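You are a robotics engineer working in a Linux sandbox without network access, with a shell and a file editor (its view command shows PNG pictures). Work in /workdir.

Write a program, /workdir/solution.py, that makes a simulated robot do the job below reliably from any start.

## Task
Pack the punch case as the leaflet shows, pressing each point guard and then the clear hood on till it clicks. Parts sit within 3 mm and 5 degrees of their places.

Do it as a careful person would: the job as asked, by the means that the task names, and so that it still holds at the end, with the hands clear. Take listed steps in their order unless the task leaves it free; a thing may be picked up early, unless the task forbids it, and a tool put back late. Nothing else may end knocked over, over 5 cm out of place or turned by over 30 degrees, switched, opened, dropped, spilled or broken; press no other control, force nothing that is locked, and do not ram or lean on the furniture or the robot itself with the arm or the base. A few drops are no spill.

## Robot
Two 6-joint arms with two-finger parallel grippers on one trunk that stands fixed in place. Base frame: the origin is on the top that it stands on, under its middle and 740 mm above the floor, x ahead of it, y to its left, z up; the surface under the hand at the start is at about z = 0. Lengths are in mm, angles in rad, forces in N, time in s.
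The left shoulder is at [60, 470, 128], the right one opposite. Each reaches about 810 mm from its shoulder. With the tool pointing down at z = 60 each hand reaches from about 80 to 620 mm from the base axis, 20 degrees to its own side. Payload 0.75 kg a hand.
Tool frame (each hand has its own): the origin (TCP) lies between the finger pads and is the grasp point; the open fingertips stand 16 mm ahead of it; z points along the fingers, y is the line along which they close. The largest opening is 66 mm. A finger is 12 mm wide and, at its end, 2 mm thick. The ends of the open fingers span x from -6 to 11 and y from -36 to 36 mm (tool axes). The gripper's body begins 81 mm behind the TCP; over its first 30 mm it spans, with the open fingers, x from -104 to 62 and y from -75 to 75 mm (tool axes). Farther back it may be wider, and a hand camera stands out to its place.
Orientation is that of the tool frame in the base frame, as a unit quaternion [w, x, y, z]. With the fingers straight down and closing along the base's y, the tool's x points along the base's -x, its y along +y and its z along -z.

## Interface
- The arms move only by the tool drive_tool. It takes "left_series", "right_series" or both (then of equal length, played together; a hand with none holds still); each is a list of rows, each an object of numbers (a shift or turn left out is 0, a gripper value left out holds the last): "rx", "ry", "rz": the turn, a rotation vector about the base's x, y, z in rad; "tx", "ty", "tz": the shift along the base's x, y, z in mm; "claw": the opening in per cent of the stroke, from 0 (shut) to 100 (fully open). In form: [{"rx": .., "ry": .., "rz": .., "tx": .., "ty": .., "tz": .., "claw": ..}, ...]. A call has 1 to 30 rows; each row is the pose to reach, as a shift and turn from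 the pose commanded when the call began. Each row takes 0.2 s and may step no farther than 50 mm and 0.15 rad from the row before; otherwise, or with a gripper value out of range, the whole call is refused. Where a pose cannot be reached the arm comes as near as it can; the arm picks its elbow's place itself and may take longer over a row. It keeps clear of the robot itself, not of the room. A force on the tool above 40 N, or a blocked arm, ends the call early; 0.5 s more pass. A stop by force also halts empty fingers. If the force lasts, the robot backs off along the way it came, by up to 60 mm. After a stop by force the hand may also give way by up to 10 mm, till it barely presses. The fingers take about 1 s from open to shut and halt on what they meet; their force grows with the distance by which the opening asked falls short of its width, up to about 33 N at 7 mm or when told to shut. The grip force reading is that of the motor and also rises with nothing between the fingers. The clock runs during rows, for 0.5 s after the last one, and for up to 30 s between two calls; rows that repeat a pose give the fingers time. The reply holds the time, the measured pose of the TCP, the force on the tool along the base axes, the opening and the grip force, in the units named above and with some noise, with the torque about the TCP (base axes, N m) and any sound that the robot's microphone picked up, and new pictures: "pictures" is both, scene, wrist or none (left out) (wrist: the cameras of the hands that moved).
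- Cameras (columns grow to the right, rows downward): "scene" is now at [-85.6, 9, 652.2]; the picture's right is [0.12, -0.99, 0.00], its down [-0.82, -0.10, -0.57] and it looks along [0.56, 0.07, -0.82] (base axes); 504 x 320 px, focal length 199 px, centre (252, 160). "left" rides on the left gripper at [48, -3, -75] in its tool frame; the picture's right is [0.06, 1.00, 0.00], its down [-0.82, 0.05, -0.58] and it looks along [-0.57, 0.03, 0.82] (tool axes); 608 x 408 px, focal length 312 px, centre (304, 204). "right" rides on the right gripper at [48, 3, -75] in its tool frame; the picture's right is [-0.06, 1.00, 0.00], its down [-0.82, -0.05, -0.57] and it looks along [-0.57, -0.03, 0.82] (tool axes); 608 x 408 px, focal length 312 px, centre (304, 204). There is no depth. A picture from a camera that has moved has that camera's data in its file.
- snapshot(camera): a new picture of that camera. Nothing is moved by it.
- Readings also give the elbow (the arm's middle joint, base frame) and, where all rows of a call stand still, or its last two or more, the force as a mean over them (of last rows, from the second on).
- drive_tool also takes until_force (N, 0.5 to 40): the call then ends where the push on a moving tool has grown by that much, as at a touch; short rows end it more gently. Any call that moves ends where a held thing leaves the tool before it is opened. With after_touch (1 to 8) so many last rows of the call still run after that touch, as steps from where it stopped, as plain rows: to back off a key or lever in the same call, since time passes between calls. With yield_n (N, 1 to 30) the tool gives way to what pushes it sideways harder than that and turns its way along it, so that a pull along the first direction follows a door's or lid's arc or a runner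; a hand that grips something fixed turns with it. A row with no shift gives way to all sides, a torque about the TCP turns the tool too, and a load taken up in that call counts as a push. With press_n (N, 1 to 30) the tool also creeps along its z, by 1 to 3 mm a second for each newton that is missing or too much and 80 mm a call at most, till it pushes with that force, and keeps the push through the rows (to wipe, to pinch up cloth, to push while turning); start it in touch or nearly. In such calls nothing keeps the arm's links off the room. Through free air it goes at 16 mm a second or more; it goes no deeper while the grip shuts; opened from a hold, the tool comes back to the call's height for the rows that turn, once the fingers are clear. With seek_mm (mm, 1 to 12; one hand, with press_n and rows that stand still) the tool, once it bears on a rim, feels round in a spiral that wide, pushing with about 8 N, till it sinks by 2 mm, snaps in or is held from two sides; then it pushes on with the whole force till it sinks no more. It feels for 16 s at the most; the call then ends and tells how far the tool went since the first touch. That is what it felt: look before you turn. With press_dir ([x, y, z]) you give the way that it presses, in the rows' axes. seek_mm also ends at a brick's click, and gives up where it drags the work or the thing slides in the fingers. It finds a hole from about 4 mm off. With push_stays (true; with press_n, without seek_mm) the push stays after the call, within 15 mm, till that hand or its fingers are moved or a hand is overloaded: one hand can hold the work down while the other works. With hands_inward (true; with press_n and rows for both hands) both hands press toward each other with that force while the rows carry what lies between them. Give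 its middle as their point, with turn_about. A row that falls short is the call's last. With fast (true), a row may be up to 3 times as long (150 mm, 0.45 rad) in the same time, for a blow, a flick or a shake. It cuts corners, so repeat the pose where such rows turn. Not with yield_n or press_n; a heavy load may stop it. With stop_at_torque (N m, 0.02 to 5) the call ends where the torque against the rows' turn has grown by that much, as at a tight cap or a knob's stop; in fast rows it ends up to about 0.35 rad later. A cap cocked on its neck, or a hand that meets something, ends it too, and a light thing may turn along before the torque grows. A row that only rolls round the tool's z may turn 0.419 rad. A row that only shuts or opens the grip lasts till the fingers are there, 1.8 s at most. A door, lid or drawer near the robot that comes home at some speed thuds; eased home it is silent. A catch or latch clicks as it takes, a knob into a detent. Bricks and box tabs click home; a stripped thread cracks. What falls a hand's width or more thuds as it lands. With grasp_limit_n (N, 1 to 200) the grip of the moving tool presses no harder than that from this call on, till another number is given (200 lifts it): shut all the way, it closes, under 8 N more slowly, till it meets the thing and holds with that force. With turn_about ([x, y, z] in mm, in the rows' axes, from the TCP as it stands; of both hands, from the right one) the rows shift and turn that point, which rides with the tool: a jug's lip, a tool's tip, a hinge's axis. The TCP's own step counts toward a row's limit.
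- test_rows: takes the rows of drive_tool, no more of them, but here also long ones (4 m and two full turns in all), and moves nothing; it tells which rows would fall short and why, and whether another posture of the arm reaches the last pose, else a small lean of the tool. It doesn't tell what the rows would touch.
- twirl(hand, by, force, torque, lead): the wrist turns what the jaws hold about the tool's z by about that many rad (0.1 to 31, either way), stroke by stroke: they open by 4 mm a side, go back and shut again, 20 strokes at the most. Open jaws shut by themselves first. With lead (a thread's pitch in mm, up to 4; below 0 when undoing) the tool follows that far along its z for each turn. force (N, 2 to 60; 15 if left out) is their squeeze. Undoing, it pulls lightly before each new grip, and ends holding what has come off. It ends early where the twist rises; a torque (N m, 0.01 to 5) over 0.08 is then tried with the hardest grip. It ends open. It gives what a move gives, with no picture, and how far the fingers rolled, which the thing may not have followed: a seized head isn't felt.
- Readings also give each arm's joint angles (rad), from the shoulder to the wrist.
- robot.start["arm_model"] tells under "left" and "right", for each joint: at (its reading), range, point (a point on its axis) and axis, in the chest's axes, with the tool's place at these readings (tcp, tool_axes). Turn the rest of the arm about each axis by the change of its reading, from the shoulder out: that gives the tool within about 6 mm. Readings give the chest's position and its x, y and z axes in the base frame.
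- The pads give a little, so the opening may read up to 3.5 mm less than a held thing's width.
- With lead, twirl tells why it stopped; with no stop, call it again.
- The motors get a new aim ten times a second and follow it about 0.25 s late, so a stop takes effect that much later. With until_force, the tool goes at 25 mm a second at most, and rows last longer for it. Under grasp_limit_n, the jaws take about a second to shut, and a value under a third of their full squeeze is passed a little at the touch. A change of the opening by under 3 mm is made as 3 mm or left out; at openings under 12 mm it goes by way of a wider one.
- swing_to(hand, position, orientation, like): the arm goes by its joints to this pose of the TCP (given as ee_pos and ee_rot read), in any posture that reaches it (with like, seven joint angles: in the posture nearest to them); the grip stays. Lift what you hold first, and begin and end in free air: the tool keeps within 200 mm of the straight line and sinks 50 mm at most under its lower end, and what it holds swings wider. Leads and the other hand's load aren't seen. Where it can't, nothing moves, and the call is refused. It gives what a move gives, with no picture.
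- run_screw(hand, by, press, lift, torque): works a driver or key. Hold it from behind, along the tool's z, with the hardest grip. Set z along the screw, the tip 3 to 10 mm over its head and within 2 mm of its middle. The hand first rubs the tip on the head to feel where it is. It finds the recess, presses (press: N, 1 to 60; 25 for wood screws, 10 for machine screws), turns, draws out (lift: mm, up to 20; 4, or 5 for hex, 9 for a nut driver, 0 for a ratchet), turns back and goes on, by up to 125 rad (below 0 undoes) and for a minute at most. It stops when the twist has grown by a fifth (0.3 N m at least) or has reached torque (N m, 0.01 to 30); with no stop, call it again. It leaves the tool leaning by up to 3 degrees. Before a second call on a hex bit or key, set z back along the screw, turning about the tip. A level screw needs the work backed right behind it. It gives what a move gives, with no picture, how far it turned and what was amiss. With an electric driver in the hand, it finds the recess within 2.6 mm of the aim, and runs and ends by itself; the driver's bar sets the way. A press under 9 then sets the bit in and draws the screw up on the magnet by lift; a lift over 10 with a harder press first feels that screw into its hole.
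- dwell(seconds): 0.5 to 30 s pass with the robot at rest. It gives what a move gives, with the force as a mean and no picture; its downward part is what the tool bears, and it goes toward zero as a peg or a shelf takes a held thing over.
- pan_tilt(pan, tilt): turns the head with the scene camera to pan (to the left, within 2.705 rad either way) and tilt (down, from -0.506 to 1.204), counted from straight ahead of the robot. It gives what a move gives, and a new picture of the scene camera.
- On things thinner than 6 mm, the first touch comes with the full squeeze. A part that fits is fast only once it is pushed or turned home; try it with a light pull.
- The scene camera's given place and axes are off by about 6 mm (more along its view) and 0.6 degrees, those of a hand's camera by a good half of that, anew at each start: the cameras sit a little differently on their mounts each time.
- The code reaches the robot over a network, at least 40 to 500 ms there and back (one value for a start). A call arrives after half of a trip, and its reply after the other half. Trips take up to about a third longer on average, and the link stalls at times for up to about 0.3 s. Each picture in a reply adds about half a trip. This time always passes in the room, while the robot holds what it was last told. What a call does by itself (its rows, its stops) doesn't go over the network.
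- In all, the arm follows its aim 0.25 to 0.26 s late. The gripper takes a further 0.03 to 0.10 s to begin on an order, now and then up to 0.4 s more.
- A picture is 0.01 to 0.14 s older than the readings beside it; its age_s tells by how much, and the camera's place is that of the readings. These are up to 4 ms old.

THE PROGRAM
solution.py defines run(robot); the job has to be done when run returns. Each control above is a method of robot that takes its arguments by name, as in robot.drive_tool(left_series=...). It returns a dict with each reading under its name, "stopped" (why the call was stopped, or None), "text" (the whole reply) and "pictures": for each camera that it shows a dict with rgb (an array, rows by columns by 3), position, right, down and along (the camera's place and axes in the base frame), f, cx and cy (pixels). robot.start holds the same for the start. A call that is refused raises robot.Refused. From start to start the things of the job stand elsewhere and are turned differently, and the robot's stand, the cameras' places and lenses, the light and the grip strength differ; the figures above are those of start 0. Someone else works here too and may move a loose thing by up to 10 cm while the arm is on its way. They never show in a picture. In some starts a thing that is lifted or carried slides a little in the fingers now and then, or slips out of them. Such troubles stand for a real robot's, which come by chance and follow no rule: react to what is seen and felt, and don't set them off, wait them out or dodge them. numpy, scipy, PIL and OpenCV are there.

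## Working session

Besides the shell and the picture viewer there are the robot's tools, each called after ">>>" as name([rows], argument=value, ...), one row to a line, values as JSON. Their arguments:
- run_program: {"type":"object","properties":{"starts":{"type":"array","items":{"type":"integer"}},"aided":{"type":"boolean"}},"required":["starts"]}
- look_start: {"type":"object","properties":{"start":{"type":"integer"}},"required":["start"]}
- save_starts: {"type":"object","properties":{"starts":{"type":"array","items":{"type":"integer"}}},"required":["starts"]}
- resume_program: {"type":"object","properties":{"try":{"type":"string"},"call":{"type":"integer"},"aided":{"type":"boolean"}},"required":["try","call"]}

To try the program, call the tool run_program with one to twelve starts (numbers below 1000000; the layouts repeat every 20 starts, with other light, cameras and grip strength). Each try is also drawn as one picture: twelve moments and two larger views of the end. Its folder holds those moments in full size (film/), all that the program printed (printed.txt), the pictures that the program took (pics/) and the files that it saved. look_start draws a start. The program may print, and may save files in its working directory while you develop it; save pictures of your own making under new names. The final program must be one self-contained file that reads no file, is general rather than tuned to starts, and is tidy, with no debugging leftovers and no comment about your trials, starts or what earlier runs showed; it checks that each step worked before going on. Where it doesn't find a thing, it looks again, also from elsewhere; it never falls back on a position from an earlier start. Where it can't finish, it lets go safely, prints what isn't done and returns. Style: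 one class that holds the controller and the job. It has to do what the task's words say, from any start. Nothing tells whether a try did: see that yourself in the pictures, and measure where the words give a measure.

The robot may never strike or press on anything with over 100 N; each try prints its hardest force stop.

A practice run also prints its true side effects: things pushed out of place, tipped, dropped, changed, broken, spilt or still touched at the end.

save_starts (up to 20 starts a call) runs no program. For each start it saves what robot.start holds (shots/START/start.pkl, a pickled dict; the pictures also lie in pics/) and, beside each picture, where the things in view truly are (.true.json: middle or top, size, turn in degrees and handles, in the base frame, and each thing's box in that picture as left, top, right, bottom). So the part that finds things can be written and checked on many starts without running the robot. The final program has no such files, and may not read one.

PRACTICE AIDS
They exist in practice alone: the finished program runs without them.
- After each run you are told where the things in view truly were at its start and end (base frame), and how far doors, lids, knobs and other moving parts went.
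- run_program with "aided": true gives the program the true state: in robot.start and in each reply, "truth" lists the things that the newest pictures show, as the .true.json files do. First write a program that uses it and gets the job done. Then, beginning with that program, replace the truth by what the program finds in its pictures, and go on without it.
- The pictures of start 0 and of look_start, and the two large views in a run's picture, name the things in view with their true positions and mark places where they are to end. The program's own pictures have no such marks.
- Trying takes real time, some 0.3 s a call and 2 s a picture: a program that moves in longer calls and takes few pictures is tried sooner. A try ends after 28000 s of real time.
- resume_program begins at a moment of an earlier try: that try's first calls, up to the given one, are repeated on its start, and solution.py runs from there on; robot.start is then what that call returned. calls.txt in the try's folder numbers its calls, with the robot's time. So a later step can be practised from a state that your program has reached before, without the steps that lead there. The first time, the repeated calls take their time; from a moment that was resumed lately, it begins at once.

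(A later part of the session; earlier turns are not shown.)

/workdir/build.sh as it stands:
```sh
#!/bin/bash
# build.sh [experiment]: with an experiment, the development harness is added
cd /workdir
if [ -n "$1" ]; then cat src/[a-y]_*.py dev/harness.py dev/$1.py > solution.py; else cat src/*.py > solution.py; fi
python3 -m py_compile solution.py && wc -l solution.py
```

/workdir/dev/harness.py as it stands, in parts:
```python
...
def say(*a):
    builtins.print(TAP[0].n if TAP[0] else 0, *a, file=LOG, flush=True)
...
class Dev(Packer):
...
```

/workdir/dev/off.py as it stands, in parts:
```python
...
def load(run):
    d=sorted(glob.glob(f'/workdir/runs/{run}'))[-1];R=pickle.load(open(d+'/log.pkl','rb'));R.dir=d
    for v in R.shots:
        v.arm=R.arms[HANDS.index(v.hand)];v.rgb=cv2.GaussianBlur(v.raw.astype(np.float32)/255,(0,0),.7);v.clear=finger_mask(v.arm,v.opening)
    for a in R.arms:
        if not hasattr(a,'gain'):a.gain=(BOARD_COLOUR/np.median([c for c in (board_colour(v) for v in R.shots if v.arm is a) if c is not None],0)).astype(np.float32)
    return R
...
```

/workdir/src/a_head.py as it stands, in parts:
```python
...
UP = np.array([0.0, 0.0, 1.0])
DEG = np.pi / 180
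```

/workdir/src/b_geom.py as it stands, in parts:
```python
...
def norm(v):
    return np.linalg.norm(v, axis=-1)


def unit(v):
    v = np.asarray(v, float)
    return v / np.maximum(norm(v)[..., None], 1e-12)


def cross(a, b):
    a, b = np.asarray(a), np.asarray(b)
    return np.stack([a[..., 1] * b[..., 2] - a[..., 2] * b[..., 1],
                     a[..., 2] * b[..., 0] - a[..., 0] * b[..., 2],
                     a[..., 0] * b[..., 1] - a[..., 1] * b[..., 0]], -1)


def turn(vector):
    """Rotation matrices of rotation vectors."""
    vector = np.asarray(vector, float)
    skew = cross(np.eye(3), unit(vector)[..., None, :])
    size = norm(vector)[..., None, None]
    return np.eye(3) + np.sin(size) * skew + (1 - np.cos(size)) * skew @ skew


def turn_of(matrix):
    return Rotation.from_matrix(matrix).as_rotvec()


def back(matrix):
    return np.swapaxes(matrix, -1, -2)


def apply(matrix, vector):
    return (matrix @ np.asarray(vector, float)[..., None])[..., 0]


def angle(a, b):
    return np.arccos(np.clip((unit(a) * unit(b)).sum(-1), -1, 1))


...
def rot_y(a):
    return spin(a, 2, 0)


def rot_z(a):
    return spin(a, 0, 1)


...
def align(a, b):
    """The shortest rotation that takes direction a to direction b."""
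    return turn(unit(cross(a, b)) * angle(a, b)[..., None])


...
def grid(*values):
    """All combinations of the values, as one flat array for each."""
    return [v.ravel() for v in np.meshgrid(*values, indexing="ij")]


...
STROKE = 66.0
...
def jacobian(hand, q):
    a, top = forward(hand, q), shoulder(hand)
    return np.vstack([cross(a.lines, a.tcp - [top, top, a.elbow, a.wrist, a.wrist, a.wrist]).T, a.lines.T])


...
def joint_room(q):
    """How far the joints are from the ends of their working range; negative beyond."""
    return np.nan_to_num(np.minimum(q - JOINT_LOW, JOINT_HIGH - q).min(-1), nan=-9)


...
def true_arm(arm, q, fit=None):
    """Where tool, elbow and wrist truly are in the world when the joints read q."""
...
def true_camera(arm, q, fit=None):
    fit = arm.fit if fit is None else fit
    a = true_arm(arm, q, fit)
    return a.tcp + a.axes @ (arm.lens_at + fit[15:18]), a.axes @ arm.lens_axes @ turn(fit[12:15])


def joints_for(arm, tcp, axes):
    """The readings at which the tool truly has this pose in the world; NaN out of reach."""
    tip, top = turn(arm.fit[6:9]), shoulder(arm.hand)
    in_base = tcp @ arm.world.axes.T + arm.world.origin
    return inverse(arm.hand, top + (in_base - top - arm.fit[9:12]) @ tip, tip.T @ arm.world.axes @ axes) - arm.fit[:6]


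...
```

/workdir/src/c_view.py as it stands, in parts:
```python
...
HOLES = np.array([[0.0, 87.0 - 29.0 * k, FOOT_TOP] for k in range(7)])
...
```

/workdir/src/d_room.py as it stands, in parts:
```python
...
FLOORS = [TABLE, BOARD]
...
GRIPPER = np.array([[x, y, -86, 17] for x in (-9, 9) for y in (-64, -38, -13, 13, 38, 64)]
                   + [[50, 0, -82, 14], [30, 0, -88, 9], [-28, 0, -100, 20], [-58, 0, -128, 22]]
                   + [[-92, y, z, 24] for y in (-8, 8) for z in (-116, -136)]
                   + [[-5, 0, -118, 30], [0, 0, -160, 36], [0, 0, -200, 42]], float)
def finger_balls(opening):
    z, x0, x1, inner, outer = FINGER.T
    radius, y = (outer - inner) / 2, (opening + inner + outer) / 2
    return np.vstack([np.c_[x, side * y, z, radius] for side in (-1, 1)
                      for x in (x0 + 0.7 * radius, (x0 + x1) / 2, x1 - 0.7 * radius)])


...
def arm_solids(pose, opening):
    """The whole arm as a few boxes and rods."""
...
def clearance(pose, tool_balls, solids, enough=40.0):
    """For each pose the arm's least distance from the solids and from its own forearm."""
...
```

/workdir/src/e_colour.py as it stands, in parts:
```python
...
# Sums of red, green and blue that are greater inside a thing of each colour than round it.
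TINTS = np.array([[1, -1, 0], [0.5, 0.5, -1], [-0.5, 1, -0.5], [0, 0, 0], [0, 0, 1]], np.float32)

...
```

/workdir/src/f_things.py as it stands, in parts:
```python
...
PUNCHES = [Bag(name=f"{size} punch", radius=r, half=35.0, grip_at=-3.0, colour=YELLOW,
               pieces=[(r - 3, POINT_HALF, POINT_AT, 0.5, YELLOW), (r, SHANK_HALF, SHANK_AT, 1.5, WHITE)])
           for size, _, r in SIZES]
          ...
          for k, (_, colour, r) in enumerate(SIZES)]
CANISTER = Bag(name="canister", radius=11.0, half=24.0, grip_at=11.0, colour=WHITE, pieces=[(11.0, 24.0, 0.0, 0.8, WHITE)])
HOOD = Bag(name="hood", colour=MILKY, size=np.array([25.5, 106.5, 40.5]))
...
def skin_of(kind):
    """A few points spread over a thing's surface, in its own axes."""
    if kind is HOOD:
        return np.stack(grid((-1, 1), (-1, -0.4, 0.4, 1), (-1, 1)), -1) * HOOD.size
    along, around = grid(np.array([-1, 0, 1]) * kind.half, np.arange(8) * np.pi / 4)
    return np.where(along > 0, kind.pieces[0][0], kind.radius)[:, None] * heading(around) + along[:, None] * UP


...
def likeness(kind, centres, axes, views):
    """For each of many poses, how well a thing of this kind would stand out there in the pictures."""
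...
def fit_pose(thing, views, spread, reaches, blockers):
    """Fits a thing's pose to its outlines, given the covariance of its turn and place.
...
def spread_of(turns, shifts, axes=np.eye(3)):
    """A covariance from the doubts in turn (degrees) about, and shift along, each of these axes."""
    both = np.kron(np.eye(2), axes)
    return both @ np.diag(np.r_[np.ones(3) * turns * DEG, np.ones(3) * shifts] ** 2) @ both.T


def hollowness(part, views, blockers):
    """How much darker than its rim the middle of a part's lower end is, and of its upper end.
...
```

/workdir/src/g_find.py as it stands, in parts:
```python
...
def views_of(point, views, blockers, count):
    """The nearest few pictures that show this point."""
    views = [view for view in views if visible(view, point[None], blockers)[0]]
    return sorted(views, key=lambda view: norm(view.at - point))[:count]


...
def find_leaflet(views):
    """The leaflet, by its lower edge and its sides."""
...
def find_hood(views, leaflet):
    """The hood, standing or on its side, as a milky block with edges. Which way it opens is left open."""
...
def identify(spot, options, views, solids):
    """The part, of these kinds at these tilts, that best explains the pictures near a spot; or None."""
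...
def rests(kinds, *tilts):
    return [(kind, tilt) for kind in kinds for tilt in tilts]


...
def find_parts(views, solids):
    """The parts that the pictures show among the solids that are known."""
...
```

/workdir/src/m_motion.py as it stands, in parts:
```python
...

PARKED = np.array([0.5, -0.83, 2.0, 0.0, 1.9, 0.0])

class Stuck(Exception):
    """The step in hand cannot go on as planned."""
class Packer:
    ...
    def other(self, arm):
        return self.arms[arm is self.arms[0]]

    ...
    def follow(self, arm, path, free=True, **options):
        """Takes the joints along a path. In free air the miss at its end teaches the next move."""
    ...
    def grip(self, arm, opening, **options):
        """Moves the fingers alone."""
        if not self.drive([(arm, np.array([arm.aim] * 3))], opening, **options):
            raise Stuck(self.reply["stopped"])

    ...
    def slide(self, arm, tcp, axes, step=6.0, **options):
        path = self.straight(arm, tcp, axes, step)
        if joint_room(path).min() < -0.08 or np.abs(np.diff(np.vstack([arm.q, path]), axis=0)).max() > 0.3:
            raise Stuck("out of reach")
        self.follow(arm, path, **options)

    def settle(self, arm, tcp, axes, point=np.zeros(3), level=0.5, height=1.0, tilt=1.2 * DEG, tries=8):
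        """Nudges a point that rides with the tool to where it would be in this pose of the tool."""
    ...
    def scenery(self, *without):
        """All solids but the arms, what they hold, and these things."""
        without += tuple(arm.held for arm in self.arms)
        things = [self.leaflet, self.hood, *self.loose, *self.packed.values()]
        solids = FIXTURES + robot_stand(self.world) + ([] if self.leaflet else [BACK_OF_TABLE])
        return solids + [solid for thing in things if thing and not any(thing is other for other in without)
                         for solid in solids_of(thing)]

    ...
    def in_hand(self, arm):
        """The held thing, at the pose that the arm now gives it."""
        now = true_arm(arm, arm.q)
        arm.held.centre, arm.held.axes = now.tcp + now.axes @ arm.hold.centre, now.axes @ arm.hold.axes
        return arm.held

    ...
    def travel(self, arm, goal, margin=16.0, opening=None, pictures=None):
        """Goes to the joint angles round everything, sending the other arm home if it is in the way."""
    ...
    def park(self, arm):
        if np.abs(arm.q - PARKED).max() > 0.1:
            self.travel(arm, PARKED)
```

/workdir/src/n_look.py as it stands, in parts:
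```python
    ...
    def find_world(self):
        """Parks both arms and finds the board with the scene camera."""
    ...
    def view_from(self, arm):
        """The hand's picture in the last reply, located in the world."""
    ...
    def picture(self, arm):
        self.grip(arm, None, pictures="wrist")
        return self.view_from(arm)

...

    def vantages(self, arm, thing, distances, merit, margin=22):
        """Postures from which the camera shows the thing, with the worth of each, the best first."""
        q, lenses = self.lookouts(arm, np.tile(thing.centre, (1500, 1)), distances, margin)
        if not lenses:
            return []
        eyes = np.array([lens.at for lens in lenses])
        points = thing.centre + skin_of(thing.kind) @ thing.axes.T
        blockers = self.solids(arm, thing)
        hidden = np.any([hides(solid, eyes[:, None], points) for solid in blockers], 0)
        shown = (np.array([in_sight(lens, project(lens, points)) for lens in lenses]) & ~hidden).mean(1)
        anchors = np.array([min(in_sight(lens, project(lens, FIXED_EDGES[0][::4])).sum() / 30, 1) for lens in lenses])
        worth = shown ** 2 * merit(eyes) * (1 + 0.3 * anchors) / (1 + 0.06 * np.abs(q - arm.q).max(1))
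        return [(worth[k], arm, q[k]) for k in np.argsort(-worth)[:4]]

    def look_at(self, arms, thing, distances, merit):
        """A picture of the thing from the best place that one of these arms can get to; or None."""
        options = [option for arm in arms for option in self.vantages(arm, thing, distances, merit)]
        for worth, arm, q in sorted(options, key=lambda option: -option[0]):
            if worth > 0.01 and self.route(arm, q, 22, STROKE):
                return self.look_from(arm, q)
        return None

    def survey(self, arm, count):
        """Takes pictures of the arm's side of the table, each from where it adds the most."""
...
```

View /workdir/v/m.png

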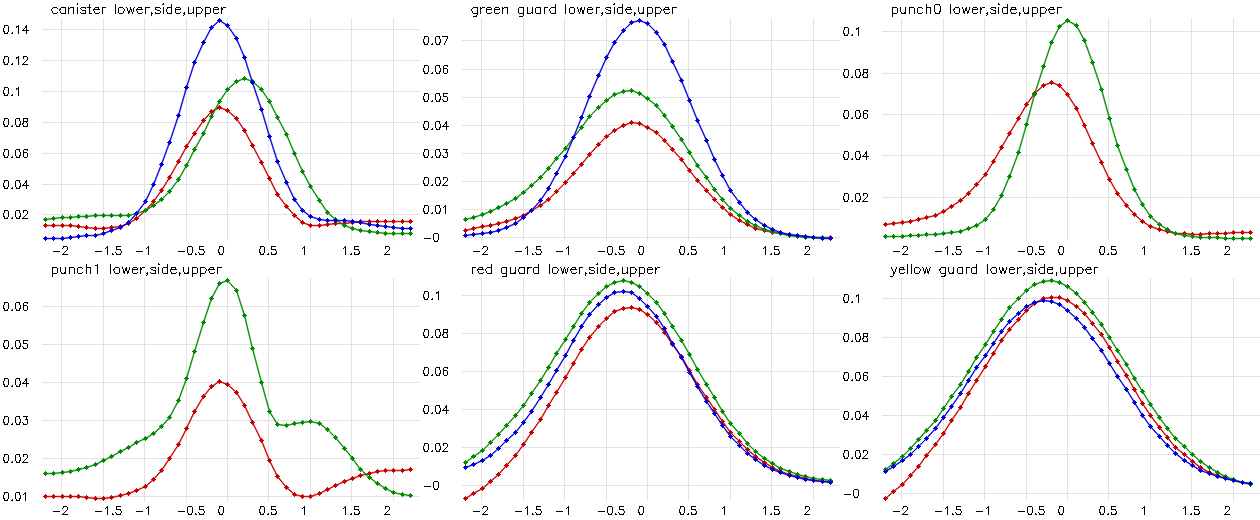

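```bash
cd /workdir && sed -i 's/\[-0.5, 1, -0.5\]/[-0.9, 1.8, -0.9]/' src/e_colour.py && sed -i 's/radius=11.0, half=24.0/radius=11.1, half=24.0/; s/pieces=\[(11.0, 24.0/pieces=[(11.1, 24.0/' src/f_things.py && python3 - <<'E'
import pickle
R=pickle.load(open('runs/012_start8/log.pkl','rb'));print({k:(v if k!='text' else v[:1500]) for k,v in R.log[10][2].items()})
E
cat > src/h_grasp.py <<'E'


# ---------------------------------------------------------------- ways to hold a part

PAD_MIDDLE = 4.0
ROLLS = np.arange(0, 360, 10) * DEG


def holds_of(kind):
    """Poses of a thing in the tool's frame: leaning between the pads, and more or less deep."""
    leans = np.array([0, 12, 24, 33, 41, 49, 57, 66, 78, 90, 114, 123, 131, 139]) * DEG
    lean, deep = grid(np.r_[leans, -leans[1:]], (7.0, 9.5, 11.5))
    axes = rot_y(np.pi - lean)
    return Bag(centre=np.c_[0 * deep + PAD_MIDDLE, 0 * deep, deep] - kind.grip_at * axes[..., 2], axes=axes,
               worth=-0.5 * (deep - 7))


def tool_for(centre, axes, hold_centre, hold_axes):
    """The tool's pose that gives a thing this pose when it is held in this way."""
    tool = axes @ back(hold_axes)
    return centre - apply(tool, hold_centre), tool


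def way_out(axes):
    """The steepest way up on which open fingers pass what lies between them."""
    return unit(UP - axes[..., 1] * axes[..., 2:, 1])


def stances(arm, pose, holds, opening, solids):
    """For each hold the worth of the best way to have the thing at this pose, and that way's roll."""
    rolled = pose.axes @ rot_z(ROLLS)
    tcp, axes = tool_for(pose.centre, rolled, holds.centre[:, None], holds.axes[:, None])
    q, balls = joints_for(arm, tcp, axes), np.vstack([finger_balls(opening), GRIPPER])
    balls[:, 3] += np.maximum(-balls[:, 2], 0) / 35
    able = (joint_room(q) > 0) & (np.abs(axes[..., 2, 1]) < 0.55)
    able[able] = clearance(true_arm(arm, q[able]), balls, FLOORS, 1.0) > 0.7
    room, joints = np.full(able.shape, 10.0), joint_room(q)
    others = [solid for solid in solids if not any(solid is floor for floor in FLOORS)]
    for rise in (0, 22, 50):
        higher = joints_for(arm, tcp + rise * way_out(axes), axes)
        joints = np.minimum(joints, joint_room(higher))
        able &= joints > 0
        room[able] = np.minimum(room[able], clearance(true_arm(arm, higher[able]), balls, others, 10.0))
        able &= room > 1
    tilt = angle(axes[..., 2], -UP) / (45 * DEG)
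    worth = 6 * np.log(np.maximum(room, 1)) + 12 * np.minimum(joints, 0.35) - 3 * tilt ** 2 - 8 * np.abs(axes[..., 2, 1])
    worth = np.where(able, worth - 0.3 * np.abs(q[..., 5]), -np.inf)
    return Bag(worth=worth.max(1), roll=ROLLS[worth.argmax(1)], room=np.take_along_axis(room, worth.argmax(1)[:, None], 1)[:, 0])
E
cat > src/p_hands.py <<'E'
    # ------------------------------------------------------------ taking and putting

    def choices(self, part, pose):
        """For both arms and every hold, how well the hand can have the part at this pose."""
        holds, solids = holds_of(part.kind), self.scenery(part)
        return [stances(arm, pose, holds, 2 * part.kind.radius + GAPE, solids) for arm in self.arms]

    def best_move(self, part, here, there):
        """The best way to take a part and set it down, given the choices at both ends; or None."""
        holds = holds_of(part.kind)
        worth = np.array([a.worth + b.worth + holds.worth for a, b in zip(here, there)])
        side, k = np.unravel_index(worth.argmax(), worth.shape)
        if worth[side, k] == -np.inf:
            return None
        return Bag(worth=worth[side, k], arm=self.arms[side], hold=Bag(centre=holds.centre[k], axes=holds.axes[k]),
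                   take_roll=here[side].roll[k], put_roll=there[side].roll[k], room=(here[side].room[k], there[side].room[k]))

    def hover(self, arm, tcp, axes, **options):
        goal = joints_for(arm, tcp, axes)
        if joint_room(goal) < -0.08:
            raise Stuck("out of reach")
        if self.room(arm, goal)[0] < 25 and self.room(arm, goal, solids=arm_solids(true_arm(self.other(arm), self.other(arm).q), STROKE))[0] < 25:
            self.park(self.other(arm))
        self.travel(arm, goal, **options)

    def take(self, part, move):
        """Grips the part and lifts it."""
        arm, width = move.arm, 2 * part.kind.radius
        planned = part.axes @ rot_z(move.take_roll)

        def grasp():
            return tool_for(part.centre, align(planned[:, 2], part.axes[:, 2]) @ planned, move.hold.centre, move.hold.axes)

        tcp, axes = grasp()
        top = (part.centre + skin_of(part.kind) @ part.axes.T)[:, 2].max()
        rise = max(top + 26 - tcp[2], 28)
        self.hover(arm, tcp + rise * way_out(axes), axes, opening=width + 24, pictures="wrist")
        view = self.view_from(arm)
        if not self.still_there(part, [view]):
            raise Stuck(f"the {part.kind.name} is not where it was")
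        fit_pose(part, part.views + [view], self.rest_spread(part), (1.5, 1), self.scenery(part))
        tcp, axes = grasp()
        self.slide(arm, tcp + 0.6 * rise * way_out(axes), axes, opening=width + GAPE)
        self.settle(arm, tcp + 0.6 * rise * way_out(axes), axes, move.hold.centre, 1.5, 3, 2 * DEG)
        self.slide(arm, tcp + 3 * way_out(axes), axes)
        self.settle(arm, tcp, axes, move.hold.centre, 0.8, 0.7, 2 * DEG)
        self.grip(arm, 0)
        self.grip(arm, 0)
        if not -4.5 < arm.opening - width < 2:
            raise Stuck(f"the fingers did not close on the {part.kind.name}")
        now = true_arm(arm, arm.q)
        axis = unit(part.axes[:, 2] @ now.axes * [1, 0, 1])
        arm.hold = Bag(centre=(part.centre - now.tcp) @ now.axes * [1, 0, 1],
                       axes=align(move.hold.axes[:, 2], axis) @ move.hold.axes)
        arm.held = part
        self.slide(arm, now.tcp + 40 * UP, now.axes, pictures="wrist")
        self.see_hold(arm, [self.view_from(arm)])

    def see_hold(self, arm, views):
        """Measures how the part sits in the fingers, from pictures taken in the present pose."""
        part, now = self.in_hand(arm), true_arm(arm, arm.q)
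        pivot = now.tcp + now.axes @ [PAD_MIDDLE, 0, 8]
        dx, dz, swing = grid(*[np.arange(-8, 8.1, 2)] * 2, np.arange(-30, 31, 6) * DEG)
        swings = turn(swing[:, None] * now.axes[:, 1])
        centres = pivot + swings @ (part.centre - pivot) + np.c_[dx, 0 * dx, dz] @ now.axes.T
        scores = likeness(part.kind, centres, swings @ part.axes, views) - 0.004 * np.hypot(dx, dz) - 0.1 * np.abs(swing)
        blockers = self.scenery(part)
        kept = fit_pose(Bag(**vars(part)), views, spread_of([0.7, 2, 0.7], [0.7, 0.5, 0.7], now.axes), (2, 1.5, 1), blockers)
        slid = Bag(**{**vars(part), "centre": centres[scores.argmax()], "axes": swings[scores.argmax()] @ part.axes})
        fit_pose(slid, views, spread_of([1.5, 6, 1.5], [3, 0.7, 3], now.axes), (2.5, 1.5, 1), blockers)
        best = slid if slid.support > kept.support + 0.05 else kept
        self.seen_hold = (kept, slid, part.centre.copy(), part.axes.copy())
        if best.support < 0.2:
            raise Stuck(f"the {part.kind.name} is not to be seen in the fingers")
        arm.hold = Bag(centre=(best.centre - now.tcp) @ now.axes, axes=now.axes.T @ best.axes)

    def watch(self, arm):
        """Pictures of the held part from its own hand and, from the side, from the other."""
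        part, now = self.in_hand(arm), true_arm(arm, arm.q)
        own = unit(true_camera(arm, arm.q)[0] - part.centre)

        def merit(eyes):
            way = unit(eyes - part.centre)
            return norm(cross(way, own)) ** 2 * norm(way[:, :2]) * 200 / norm(eyes - part.centre)

        side = self.look_at([self.other(arm)], part, (170, 260), merit, 30)
        return [self.picture(arm)] + ([side] if side else [])

    def lower(self, arm, depth, **options):
        """Lowers the tool by the shoulder alone, which moves most smoothly."""
        self.follow(arm, arm.q + np.linspace(0, 1, int(abs(depth) / 2.5) + 2)[1:, None] * self.dip(arm, arm.q, depth), **options)

    def dip(self, arm, q, depth):
        return np.eye(6)[1] * depth / -jacobian(arm.hand, q)[2, 1]

    def put(self, move, goal, entry, under=None):
        """Brings the held part to the goal from above; it first touches at the entry's height over it."""
        arm, part = move.arm, move.arm.held
        planned = goal.axes @ rot_z(move.put_roll) @ move.hold.axes.T

        def tool(height):
            axes = align(planned @ arm.hold.axes[:, 2], goal.axes[:, 2]) @ planned
            return goal.centre + height * UP - axes @ arm.hold.centre, axes

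        def height():
            return self.in_hand(arm).centre[2] - goal.centre[2]

        self.hover(arm, *tool(entry + 28))
        self.slide(arm, *tool(entry + 7))
        for attempt in range(4):
            views = self.watch(arm)
            self.see_hold(arm, views)
            if under:
                fit_pose(under, views, spread_of([1, 1, 1], [0.7, 0.7, 0.3]), (2, 1.5, 1), self.scenery(under))
                goal.centre[:2] = (under.centre + under.kind.half * under.axes[:, 2])[:2]
            q = joints_for(arm, *tool(entry))
            above = true_arm(arm, q - self.dip(arm, q, 3))
            foot = arm.hold.centre - part.kind.half * arm.hold.axes[:, 2]
            self.settle(arm, above.tcp, above.axes, foot, 0.35, 1.2, 1 * DEG)
            self.lower(arm, height() - entry + 8, free=False)
            if height() < entry - 4:
                break
            self.lower(arm, -9, free=False)
        else:
            raise Stuck(f"the {part.kind.name} does not go in")
        self.entered(arm, tool, height)

    def let_go(self, arm):
        """Opens the fingers a little and draws them up."""
        part, now = self.in_hand(arm), true_arm(arm, arm.q)
        arm.held = None
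        self.follow(arm, arm.q, free=False)
        self.grip(arm, 2 * part.kind.radius + GAPE)
        top = (part.centre + skin_of(part.kind) @ part.axes.T)[:, 2].max()
        self.slide(arm, now.tcp + max(top + 30 - now.tcp[2], 30) * way_out(now.axes), now.axes, pictures="wrist")
        return self.view_from(arm)

E
cat > src/o_stock.py <<'E'
    # ------------------------------------------------------------ knowing what lies where

    def rest_spread(self, part):
        flat = abs(part.axes[2, 2]) > 0.998 or abs(part.axes[2, 2]) < 0.05
        return spread_of([0.4, 0.4, 5], [2, 2, 0.6]) if flat else spread_of(5, 2)

    def still_there(self, thing, views):
        """False if the pictures show the thing's place without it."""
        check = fit_pose(Bag(**vars(thing)), views, spread_of(2, 1), (2.5, 1.5), self.scenery(thing))
        return check.sought < 14 or check.support > 0.25

    def inspect(self, part):
        """Looks closely at a loose part: what it is, how it lies, and which end is its top."""
        options, views = rests(PUNCHES, 0, 90) if part.kind in PUNCHES else rests([part.kind], 0, 55, 90), []
        for _ in range(5):
            dark, shown = hollowness(part, views, self.scenery(part))
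            want = np.where(shown < 1.5, 1.0, 0.25) * (not part.facing)

            def merit(eyes):
                way = unit(eyes - part.centre)
                ends = (np.clip(way @ part.axes[:, 2:] * [-1, 1], 0, 0.8) ** 2 * want).max(1) + 0.02
                fresh = np.min([np.full(len(eyes), 0.8)] + [angle(way, view.at - part.centre) for view in views], 0)
                return (ends if want.any() else norm(way[:, :2])) * (0.2 + fresh) * 150 / norm(eyes - part.centre)

            view = self.look_at(self.arms, part, (120, 200), merit)
            if not view:
                break
            views.append(view)
            seen = identify(part.centre + part.kind.pieces[0][2] * part.axes[:, 2], options,
                            views + views_of(part.centre, self.views, self.scenery(part), 3), self.scenery(part))
            if not seen or not self.still_there(seen, [view], part):
                self.loose.remove(part)
                raise Stuck(f"the {part.kind.name} is not where it was")
            part.kind, part.centre, part.axes, part.support, part.views = seen.kind, seen.centre, seen.axes, seen.support, views
            if self.tell_facing(part, views):
                return
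        raise Stuck(f"cannot tell how the {part.kind.name} lies")

    def tell_facing(self, part, views):
        """Turns the part's z towards its closed end. False if the pictures leave that open."""
        if part.kind in PUNCHES:
            return True
        dark, shown = hollowness(part, views, self.scenery(part))
        hollow = np.where(shown > 1, (dark > 0.6) * 1.0 - (dark < 0.15), 0)
        if shown.min() > 1 and abs(dark[0] - dark[1]) > 0.2:
            hollow = dark
        self.facing_seen = (dark, shown)
        if hollow[1] > hollow[0]:
            part.axes = part.axes @ rot_y(np.pi)
        part.facing = hollow[0] != hollow[1]
        return part.facing

E
python3 - <<'E'
s=open('/workdir/src/o_stock.py').read()
s=s.replace("def still_there(self, thing, views):","def still_there(self, thing, views, *without):").replace("(2.5, 1.5), self.scenery(thing))","(2.5, 1.5), self.scenery(thing, *without))").replace("self.loose.remove(part)","self.loose = [other for other in self.loose if other is not part]")
open('/workdir/src/o_stock.py','w').write(s)
s=open('/workdir/src/n_look.py').read()
s=s.replace("def look_at(self, arms, thing, distances, merit):","def look_at(self, arms, thing, distances, merit, margin=22):").replace("self.vantages(arm, thing, distances, merit)]","self.vantages(arm, thing, distances, merit, margin)]").replace("merit, margin=22):\n        \"\"\"Postures","merit, margin):\n        \"\"\"Postures")
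open('/workdir/src/n_look.py','w').write(s)
s=open('/workdir/src/m_motion.py').read()
s=s.replace("PARKED = np","GAPE = 11.0\nPARKED = np")
open('/workdir/src/m_motion.py','w').write(s)
E
cat >> dev/harness.py <<'E'
def wrap(name, after=None):
    base = getattr(Packer, name)
    def f(s, *a, **k):
        r = base(s, *a, **k)
        if after: after(s, r, *a, **k)
        return r
    setattr(Dev, name, f)
def tilt(ax): return np.degrees(angle(ax[:, 2], UP))
def _hold(s, r, arm, views):
    kept, slid, c0, a0 = s.seen_hold; T = true_arm(arm, arm.q).axes
    say('hold n%d' % len(views), *['| %s d %s turn %s sup %.2f/%d' % (n, (t.centre - c0) @ T, np.degrees(turn_of(align(a0[:, 2], t.axes[:, 2])) @ T), t.support, t.sought) for n, t in (('kept', kept), ('slid', slid))])
    t = s.in_hand(arm); s.marks.append(('hold', [k for k, v in enumerate(s.shots) if any(v is w for w in views)], t.kind.name, t.centre.copy(), t.axes.copy()))
wrap('see_hold', _hold)
def _settle(s, r, arm, tcp, axes, point=np.zeros(3), *a, **k):
    now = true_arm(arm, arm.q); say('settle %.2f' % r, tcp + axes @ point - now.tcp - now.axes @ point)
wrap('settle', _settle)
def _lower(s, r, arm, depth, **k):
    t = s.in_hand(arm); say('lower %.1f foot' % depth, t.centre - t.kind.half * t.axes[:, 2], 'tilt %.1f' % tilt(t.axes), 'F', s.reply[arm.hand + '_ft_force'])
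wrap('lower', _lower)
wrap('tell_facing', lambda s, r, part, views: part.kind not in PUNCHES and say('facing', r, *s.facing_seen))
wrap('inspect', lambda s, r, part: say('inspected', part.kind.name, part.centre, part.axes[:, 2], '%.2f' % part.support))
wrap('grip', lambda s, r, arm, o, **k: o is not None and say('grip', o, '->', arm.opening, s.reply[arm.hand + '_grasp_force']))
def say_move(m):
    say('MOVE', m and (m.arm.hand, 'worth %.1f' % m.worth, 'lean %.0f' % np.degrees(np.arctan2(m.hold.axes[0, 2], -m.hold.axes[2, 2])), m.hold.centre, np.degrees([m.take_roll, m.put_roll]), np.array(m.room)))
E
cat > dev/x_punch.py <<'E'
def entered(s, arm, tool, height):
    for h in (6, 0, -3):
        s.slide(arm, *tool(h), step=3, free=False); t = s.in_hand(arm)
        say('down', h, t.centre - t.kind.half * t.axes[:, 2], 'tilt %.1f' % tilt(t.axes), s.reply[arm.hand + '_ft_force'])
        if height() > h + 2.5: break
Dev.entered = entered
def experiment(p):
    p.find_world()
    for arm in p.arms:
        p.survey(arm, 8); p.park(arm)
    p.leaflet = find_leaflet(p.views); p.hood = find_hood(p.views, p.leaflet)
    p.loose = find_parts(p.views, p.scenery())
    for t in p.loose: say(t.kind.name, t.centre, t.axes[:, 2], round(t.support, 2))
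    for k in range(6):
        part = max((t for t in p.loose if t.kind is PUNCHES[k // 2]), key=lambda t: t.support)
        p.inspect(part)
        goal = Bag(centre=HOLES[k] * [1, 1, 0] + 55 * UP, axes=np.eye(3))
        move = p.best_move(part, p.choices(part, part), p.choices(part, goal)); say_move(move)
        if not move: continue
        p.take(part, move); p.put(move, goal, 22); v = p.let_go(move.arm)
        p.loose = [t for t in p.loose if t is not part]; p.packed[k] = part
        w = p.picture(p.other(move.arm))
        fit_pose(part, [v, w], spread_of(2, 4), (5, 3, 2, 1), p.scenery(part)); say('PLACED', k, part.centre, part.axes[:, 2], part.support)
E
./build.sh x_punch
```

```text
{'stopped': None, 'text': "clock: 38.4\nleft_ee_pos: [327.9, 10.0, 216.1]\nleft_ee_rot: [-0.048, -0.655, 0.751, -0.067]\nleft_ft_force: [-9.9, 15.0, -4.9]\nleft_moment: [0.41, 0.1, -0.03]\nleft_opening: 65.9\nleft_grasp_force: 0.0\nleft_joint angles: [1.016, 0.557, 0.0, 0.805, 0.073, 1.63, 2.459]\nleft_elbow: [170.0, 291.9, 351.1]\nright_ee_pos: [155.8, -417.3, 291.8]\nright_ee_rot: [0.036, -0.248, 0.968, 0.01]\nright_ft_force: [0.3, -0.6, 0.8]\nright_moment: [-0.01, 0.07, 0.04]\nright_opening: 65.9\nright_grasp_force: 0.0\nright_joint angles: [0.499, -0.833, 0.0, 2.002, 0.002, 1.897, -0.003]\nright_elbow: [-99.9, -556.8, 373.9]\nleft joints allow a turn about the tool's z of: [5.411, -0.524]\nchest position: [-0.0, -0.1, 127.9]\nchest axes: [[1.0, 0.0, 0.0], [0.0, 1.0, 0.0], [0.0, 0.0, 1.0]]\nhead pan, tilt: [0.002, 1.051]", 'clock': 38.4, 'left_ee_pos': [327.9, 10.0, 216.1], 'left_ee_rot': [-0.048, -0.655, 0.751, -0.067], 'left_ft_force': [-9.9, 15.0, -4.9], 'left_moment': [0.41, 0.1, -0.03], 'left_opening': 65.9, 'left_grasp_force': 0.0, 'left_joint angles': [1.016, 0.557, 0.0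, 0.805, 0.073, 1.63, 2.459], 'left_elbow': [170.0, 291.9, 351.1], 'right_ee_pos': [155.8, -417.3, 291.8], 'right_ee_rot': [0.036, -0.248, 0.968, 0.01], 'right_ft_force': [0.3, -0.6, 0.8], 'right_moment': [-0.01, 0.07, 0.04], 'right_opening': 65.9, 'right_grasp_force': 0.0, 'right_joint angles': [0.499, -0.833, 0.0, 2.002, 0.002, 1.897, -0.003], 'right_elbow': [-99.9, -556.8, 373.9], "left joints allow a turn about the tool's z of": [5.411, -0.524], 'chest position': [-0.0, -0.1, 127.9], 'chest axes': [[1.0, 0.0, 0.0], [0.0, 1.0, 0.0], [0.0, 0.0, 1.0]], 'head pan, tilt': [0.002, 1.051], '_dt': 1.4922571182250977}
1657 solution.py
```

>>> run_program(starts=[1,8,15])

```text
start 1: the program ran to its end; ended at 612 s after 196 calls; force stops 0; side effects: none; picture: runs/013_start1/film.png
truly, at the start (base frame, mm): small order punch middle [164.0, 167.0, 48.0], turned -90.0 degrees; small order punch middle [216.0, 215.0, 48.0], turned -90.0 degrees; medium order punch middle [164.0, 263.0, 48.0], turned -90.0 degrees; medium order punch middle [216.0, 167.0, 48.0], turned -90.0 degrees; large order punch middle [338.0, 183.0, 47.0], turned -39.0 degrees; large order punch middle [231.0, 292.0, 47.0], turned -93.0 degrees; silica gel canister middle [335.0, -147.0, 36.0], turned -65.0 degrees; red point guard middle [129.0, 138.0, 19.0], turned 15.0 degrees; red point guard middle [93.0, -342.0, 7.0], turned -101.0 degrees; yellow point guard middle [99.0, -210.0, 20.0], turned 152.0 degrees; yellow point guard middle [217.0, -164.0, 20.0], turned 17.0 degrees; green point guard middle [249.0, -272.0, 24.0], turned 18.0 degrees; green point guard middle [286.0, -125.0, 24.0], turned 107.0 degrees; clear case hood middle [295.0, 10.0, 53.0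], turned -90.0 degrees; punch case leaflet middle [468.0, -7.0, 133.0], turned -90.0 degrees; case foot middle [190.0, 10.0, 27.0], turned -90.0 degrees
truly, at the end (base frame, mm): small order punch middle [190.0, 97.0, 55.0], turned -79.0 degrees; small order punch middle [190.0, 68.0, 55.0], turned -94.0 degrees; medium order punch middle [190.0, 10.0, 55.0], turned -101.0 degrees; medium order punch middle [190.0, 39.0, 55.0], turned -103.0 degrees; large order punch middle [190.0, -47.0, 55.0], turned -68.0 degrees; large order punch middle [190.0, -18.0, 55.0], turned -122.0 degrees; silica gel canister middle [335.0, -147.0, 36.0], turned -65.0 degrees; red point guard middle [129.0, 139.0, 19.0], turned 104.0 degrees; red point guard middle [93.0, -342.0, 7.0], turned -101.0 degrees; yellow point guard middle [98.0, -212.0, 20.0], turned -123.0 degrees; yellow point guard middle [216.0, -163.0, 20.0], turned 106.0 degrees; green point guard middle [249.0, -272.0, 24.0], turned 18.0 degrees; green point guard middle [286.0, -125.0, 24.0], turned 107.0 degrees; clear case hood middle [295.0, 10.0, 53.0], turned -90.0 degrees; case foot middle [190.0, 10.0, 27.0], turned -90.0 degrees; punch case board middle [210.0, 10.0, 11.0], turned -90.0 degrees

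start 8: the program ran to its end; ended at 573 s after 199 calls; force stops 0; side effects: none; picture: runs/013_start8/film.png
truly, at the start (base frame, mm): small order punch middle [264.0, 167.0, 48.0], turned -90.0 degrees; small order punch middle [316.0, 215.0, 48.0], turned -90.0 degrees; medium order punch middle [264.0, 263.0, 48.0], turned -90.0 degrees; medium order punch middle [316.0, 167.0, 48.0], turned -90.0 degrees; large order punch middle [377.0, 197.0, 47.0], turned 74.0 degrees; large order punch middle [269.0, 341.0, 10.0], turned -178.0 degrees; silica gel canister middle [436.0, 143.0, 36.0], turned -97.0 degrees; red point guard middle [162.0, -143.0, 7.0], turned 44.0 degrees; red point guard middle [188.0, -28.0, 19.0], turned 119.0 degrees; yellow point guard middle [221.0, 17.0, 20.0], turned -145.0 degrees; yellow point guard middle [346.0, -49.0, 20.0], turned -109.0 degrees; green point guard middle [383.0, -233.0, 24.0], turned 77.0 degrees; green point guard middle [293.0, -207.0, 24.0], turned 105.0 degrees; clear case hood middle [395.0, 10.0, 53.0], turned -90.0 degrees; case foot middle [290.0, 10.0, 27.0], turned -90.0 degrees; punch case board middle [310.0, 10.0, 11.0], turned -90.0 degrees
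truly, at the end (base frame, mm): small order punch middle [290.0, 68.0, 55.0], turned -71.0 degrees; small order punch middle [290.0, 97.0, 55.0], turned -90.0 degrees; medium order punch middle [290.0, 10.0, 55.0], turned -99.0 degrees; medium order punch middle [290.0, 40.0, 55.0], turned -99.0 degrees; large order punch middle [290.0, -19.0, 55.0], turned 51.0 degrees; large order punch middle [269.0, 341.0, 10.0], turned -178.0 degrees; silica gel canister middle [436.0, 143.0, 36.0], turned -97.0 degrees; red point guard middle [162.0, -143.0, 7.0], turned 44.0 degrees; red point guard middle [187.0, -28.0, 19.0], turned -160.0 degrees; yellow point guard middle [220.0, 18.0, 20.0], turned 142.0 degrees; yellow point guard middle [344.0, -49.0, 20.0], turned 173.0 degrees; green point guard middle [383.0, -233.0, 24.0], turned 77.0 degrees; green point guard middle [293.0, -207.0, 24.0], turned 105.0 degrees; clear case hood middle [395.0, 10.0, 53.0], turned -90.0 degrees; case foot middle [290.0, 11.0, 27.0], turned -90.0 degrees; punch case board middle [310.0, 10.0, 11.0], turned -90.0 degrees

start 15: the program ran to its end; ended at 534 s after 161 calls; force stops 1, the hardest at 40 N; side effects: case punch6 is still touched; picture: runs/013_start15/film.png
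truly, at the start (base frame, mm): small order punch middle [314.0, 167.0, 48.0], turned -90.0 degrees; small order punch middle [366.0, 215.0, 48.0], turned -90.0 degrees; medium order punch middle [314.0, 263.0, 48.0], turned -90.0 degrees; medium order punch middle [366.0, 167.0, 48.0], turned -90.0 degrees; large order punch middle [314.0, 215.0, 48.0], turned -90.0 degrees; large order punch middle [402.0, 250.0, 47.0], turned 21.0 degrees; silica gel canister middle [501.0, -199.0, 24.0], turned -68.0 degrees; red point guard middle [289.0, 72.0, 19.0], turned 115.0 degrees; red point guard middle [233.0, -276.0, 19.0], turned 107.0 degrees; yellow point guard middle [266.0, 34.0, 20.0], turned 132.0 degrees; yellow point guard middle [461.0, -208.0, 20.0], turned 134.0 degrees; green point guard middle [406.0, -321.0, 12.0], turned 147.0 degrees; green point guard middle [391.0, -172.0, 24.0], turned -172.0 degrees; clear case hood middle [462.0, -49.0, 38.0], turned 80.0 degrees; case foot middle [340.0, 10.0, 27.0], turned -90.0 degrees; punch case board middle [360.0, 10.0, 11.0], turned -90.0 degrees
truly, at the end (base frame, mm): small order punch middle [340.0, 69.0, 55.0], turned -69.0 degrees; small order punch middle [340.0, 97.0, 55.0], turned -47.0 degrees; medium order punch middle [340.0, 10.0, 55.0], turned -87.0 degrees; medium order punch middle [340.0, 39.0, 55.0], turned -102.0 degrees; large order punch middle [314.0, 215.0, 48.0], turned -90.0 degrees; large order punch middle [338.0, -18.0, 101.0], turned -7.0 degrees; silica gel canister middle [501.0, -199.0, 24.0], turned -68.0 degrees; red point guard middle [289.0, 73.0, 19.0], turned 98.0 degrees; yellow point guard middle [264.0, 35.0, 20.0], turned 147.0 degrees; yellow point guard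 middle [461.0, -206.0, 20.0], turned 100.0 degrees; green point guard middle [406.0, -321.0, 12.0], turned 147.0 degrees; green point guard middle [391.0, -172.0, 24.0], turned -172.0 degrees; clear case hood middle [462.0, -49.0, 38.0], turned 80.0 degrees; case foot middle [340.0, 10.0, 27.0], turned -90.0 degrees; punch case board middle [360.0, 10.0, 11.0], turned -90.0 degrees; punch case leaflet middle [625.0, 10.0, 133.0], turned -90.0 degrees
^^^^^^^^^^^^^^^^^^^^^
  File "solution.py", line 1161, in slide
    self.follow(arm, path, **options)
    ~~~~~~~~~~~^^^^^^^^^^^^^^^^^^^^^^
  File "solution.py", line 1136, in follow
    raise Stuck(self.reply["stopped"])
<run_path>.Stuck: stopped in row 3 (left hand): the force on the tool passed its limit at 40 N (the readings are from after the stop); the commanded pose is now the measured one
```

```bash
cd /workdir; ls; wc -l src/*.py dev/*.py
```

```text
__pycache__
build.sh
dev
pics
runs
shots
solution.py
src
start0
truth.txt
v
    17 src/a_head.py
   233 src/b_geom.py
   270 src/c_view.py
   101 src/d_room.py
    33 src/e_colour.py
   207 src/f_things.py
   146 src/g_find.py
    48 src/h_grasp.py
   222 src/m_motion.py
   103 src/n_look.py
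    52 src/o_stock.py
   137 src/p_hands.py
    34 dev/base0.py
    36 dev/carve.py
    17 dev/e1.py
    32 dev/e2.py
    18 dev/e3.py
    21 dev/e4.py
    54 dev/e5.py
    45 dev/e6.py
    34 dev/e7.py
    22 dev/geo0.py
    42 dev/geo1.py
    65 dev/geo2.py
    12 dev/geo3.py
    40 dev/geo4.py
    10 dev/geo5.py
    26 dev/geo6.py
    65 dev/harness.py
    17 dev/kin.py
    15 dev/kin0.py
    16 dev/mont.py
    14 dev/off.py
    25 dev/ov.py
    20 dev/plot.py
    17 dev/t1.py
     9 dev/t10.py
    13 dev/t11.py
    11 dev/t12.py
    12 dev/t13.py
    12 dev/t14.py
     9 dev/t15.py
    29 dev/t16.py
    12 dev/t17.py
    11 dev/t18.py
    22 dev/t19.py
    20 dev/t2.py
     7 dev/t3.py
     5 dev/t4.py
    10 dev/t5.py
    18 dev/t6.py
    26 dev/t7.py
    27 dev/t8.py
     2 dev/t9.py
    22 dev/trk.py
     9 dev/trk2.py
    15 dev/trk3.py
    15 dev/x_close.py
    23 dev/x_punch.py
     4 dev/x_survey.py
  2609 total
```

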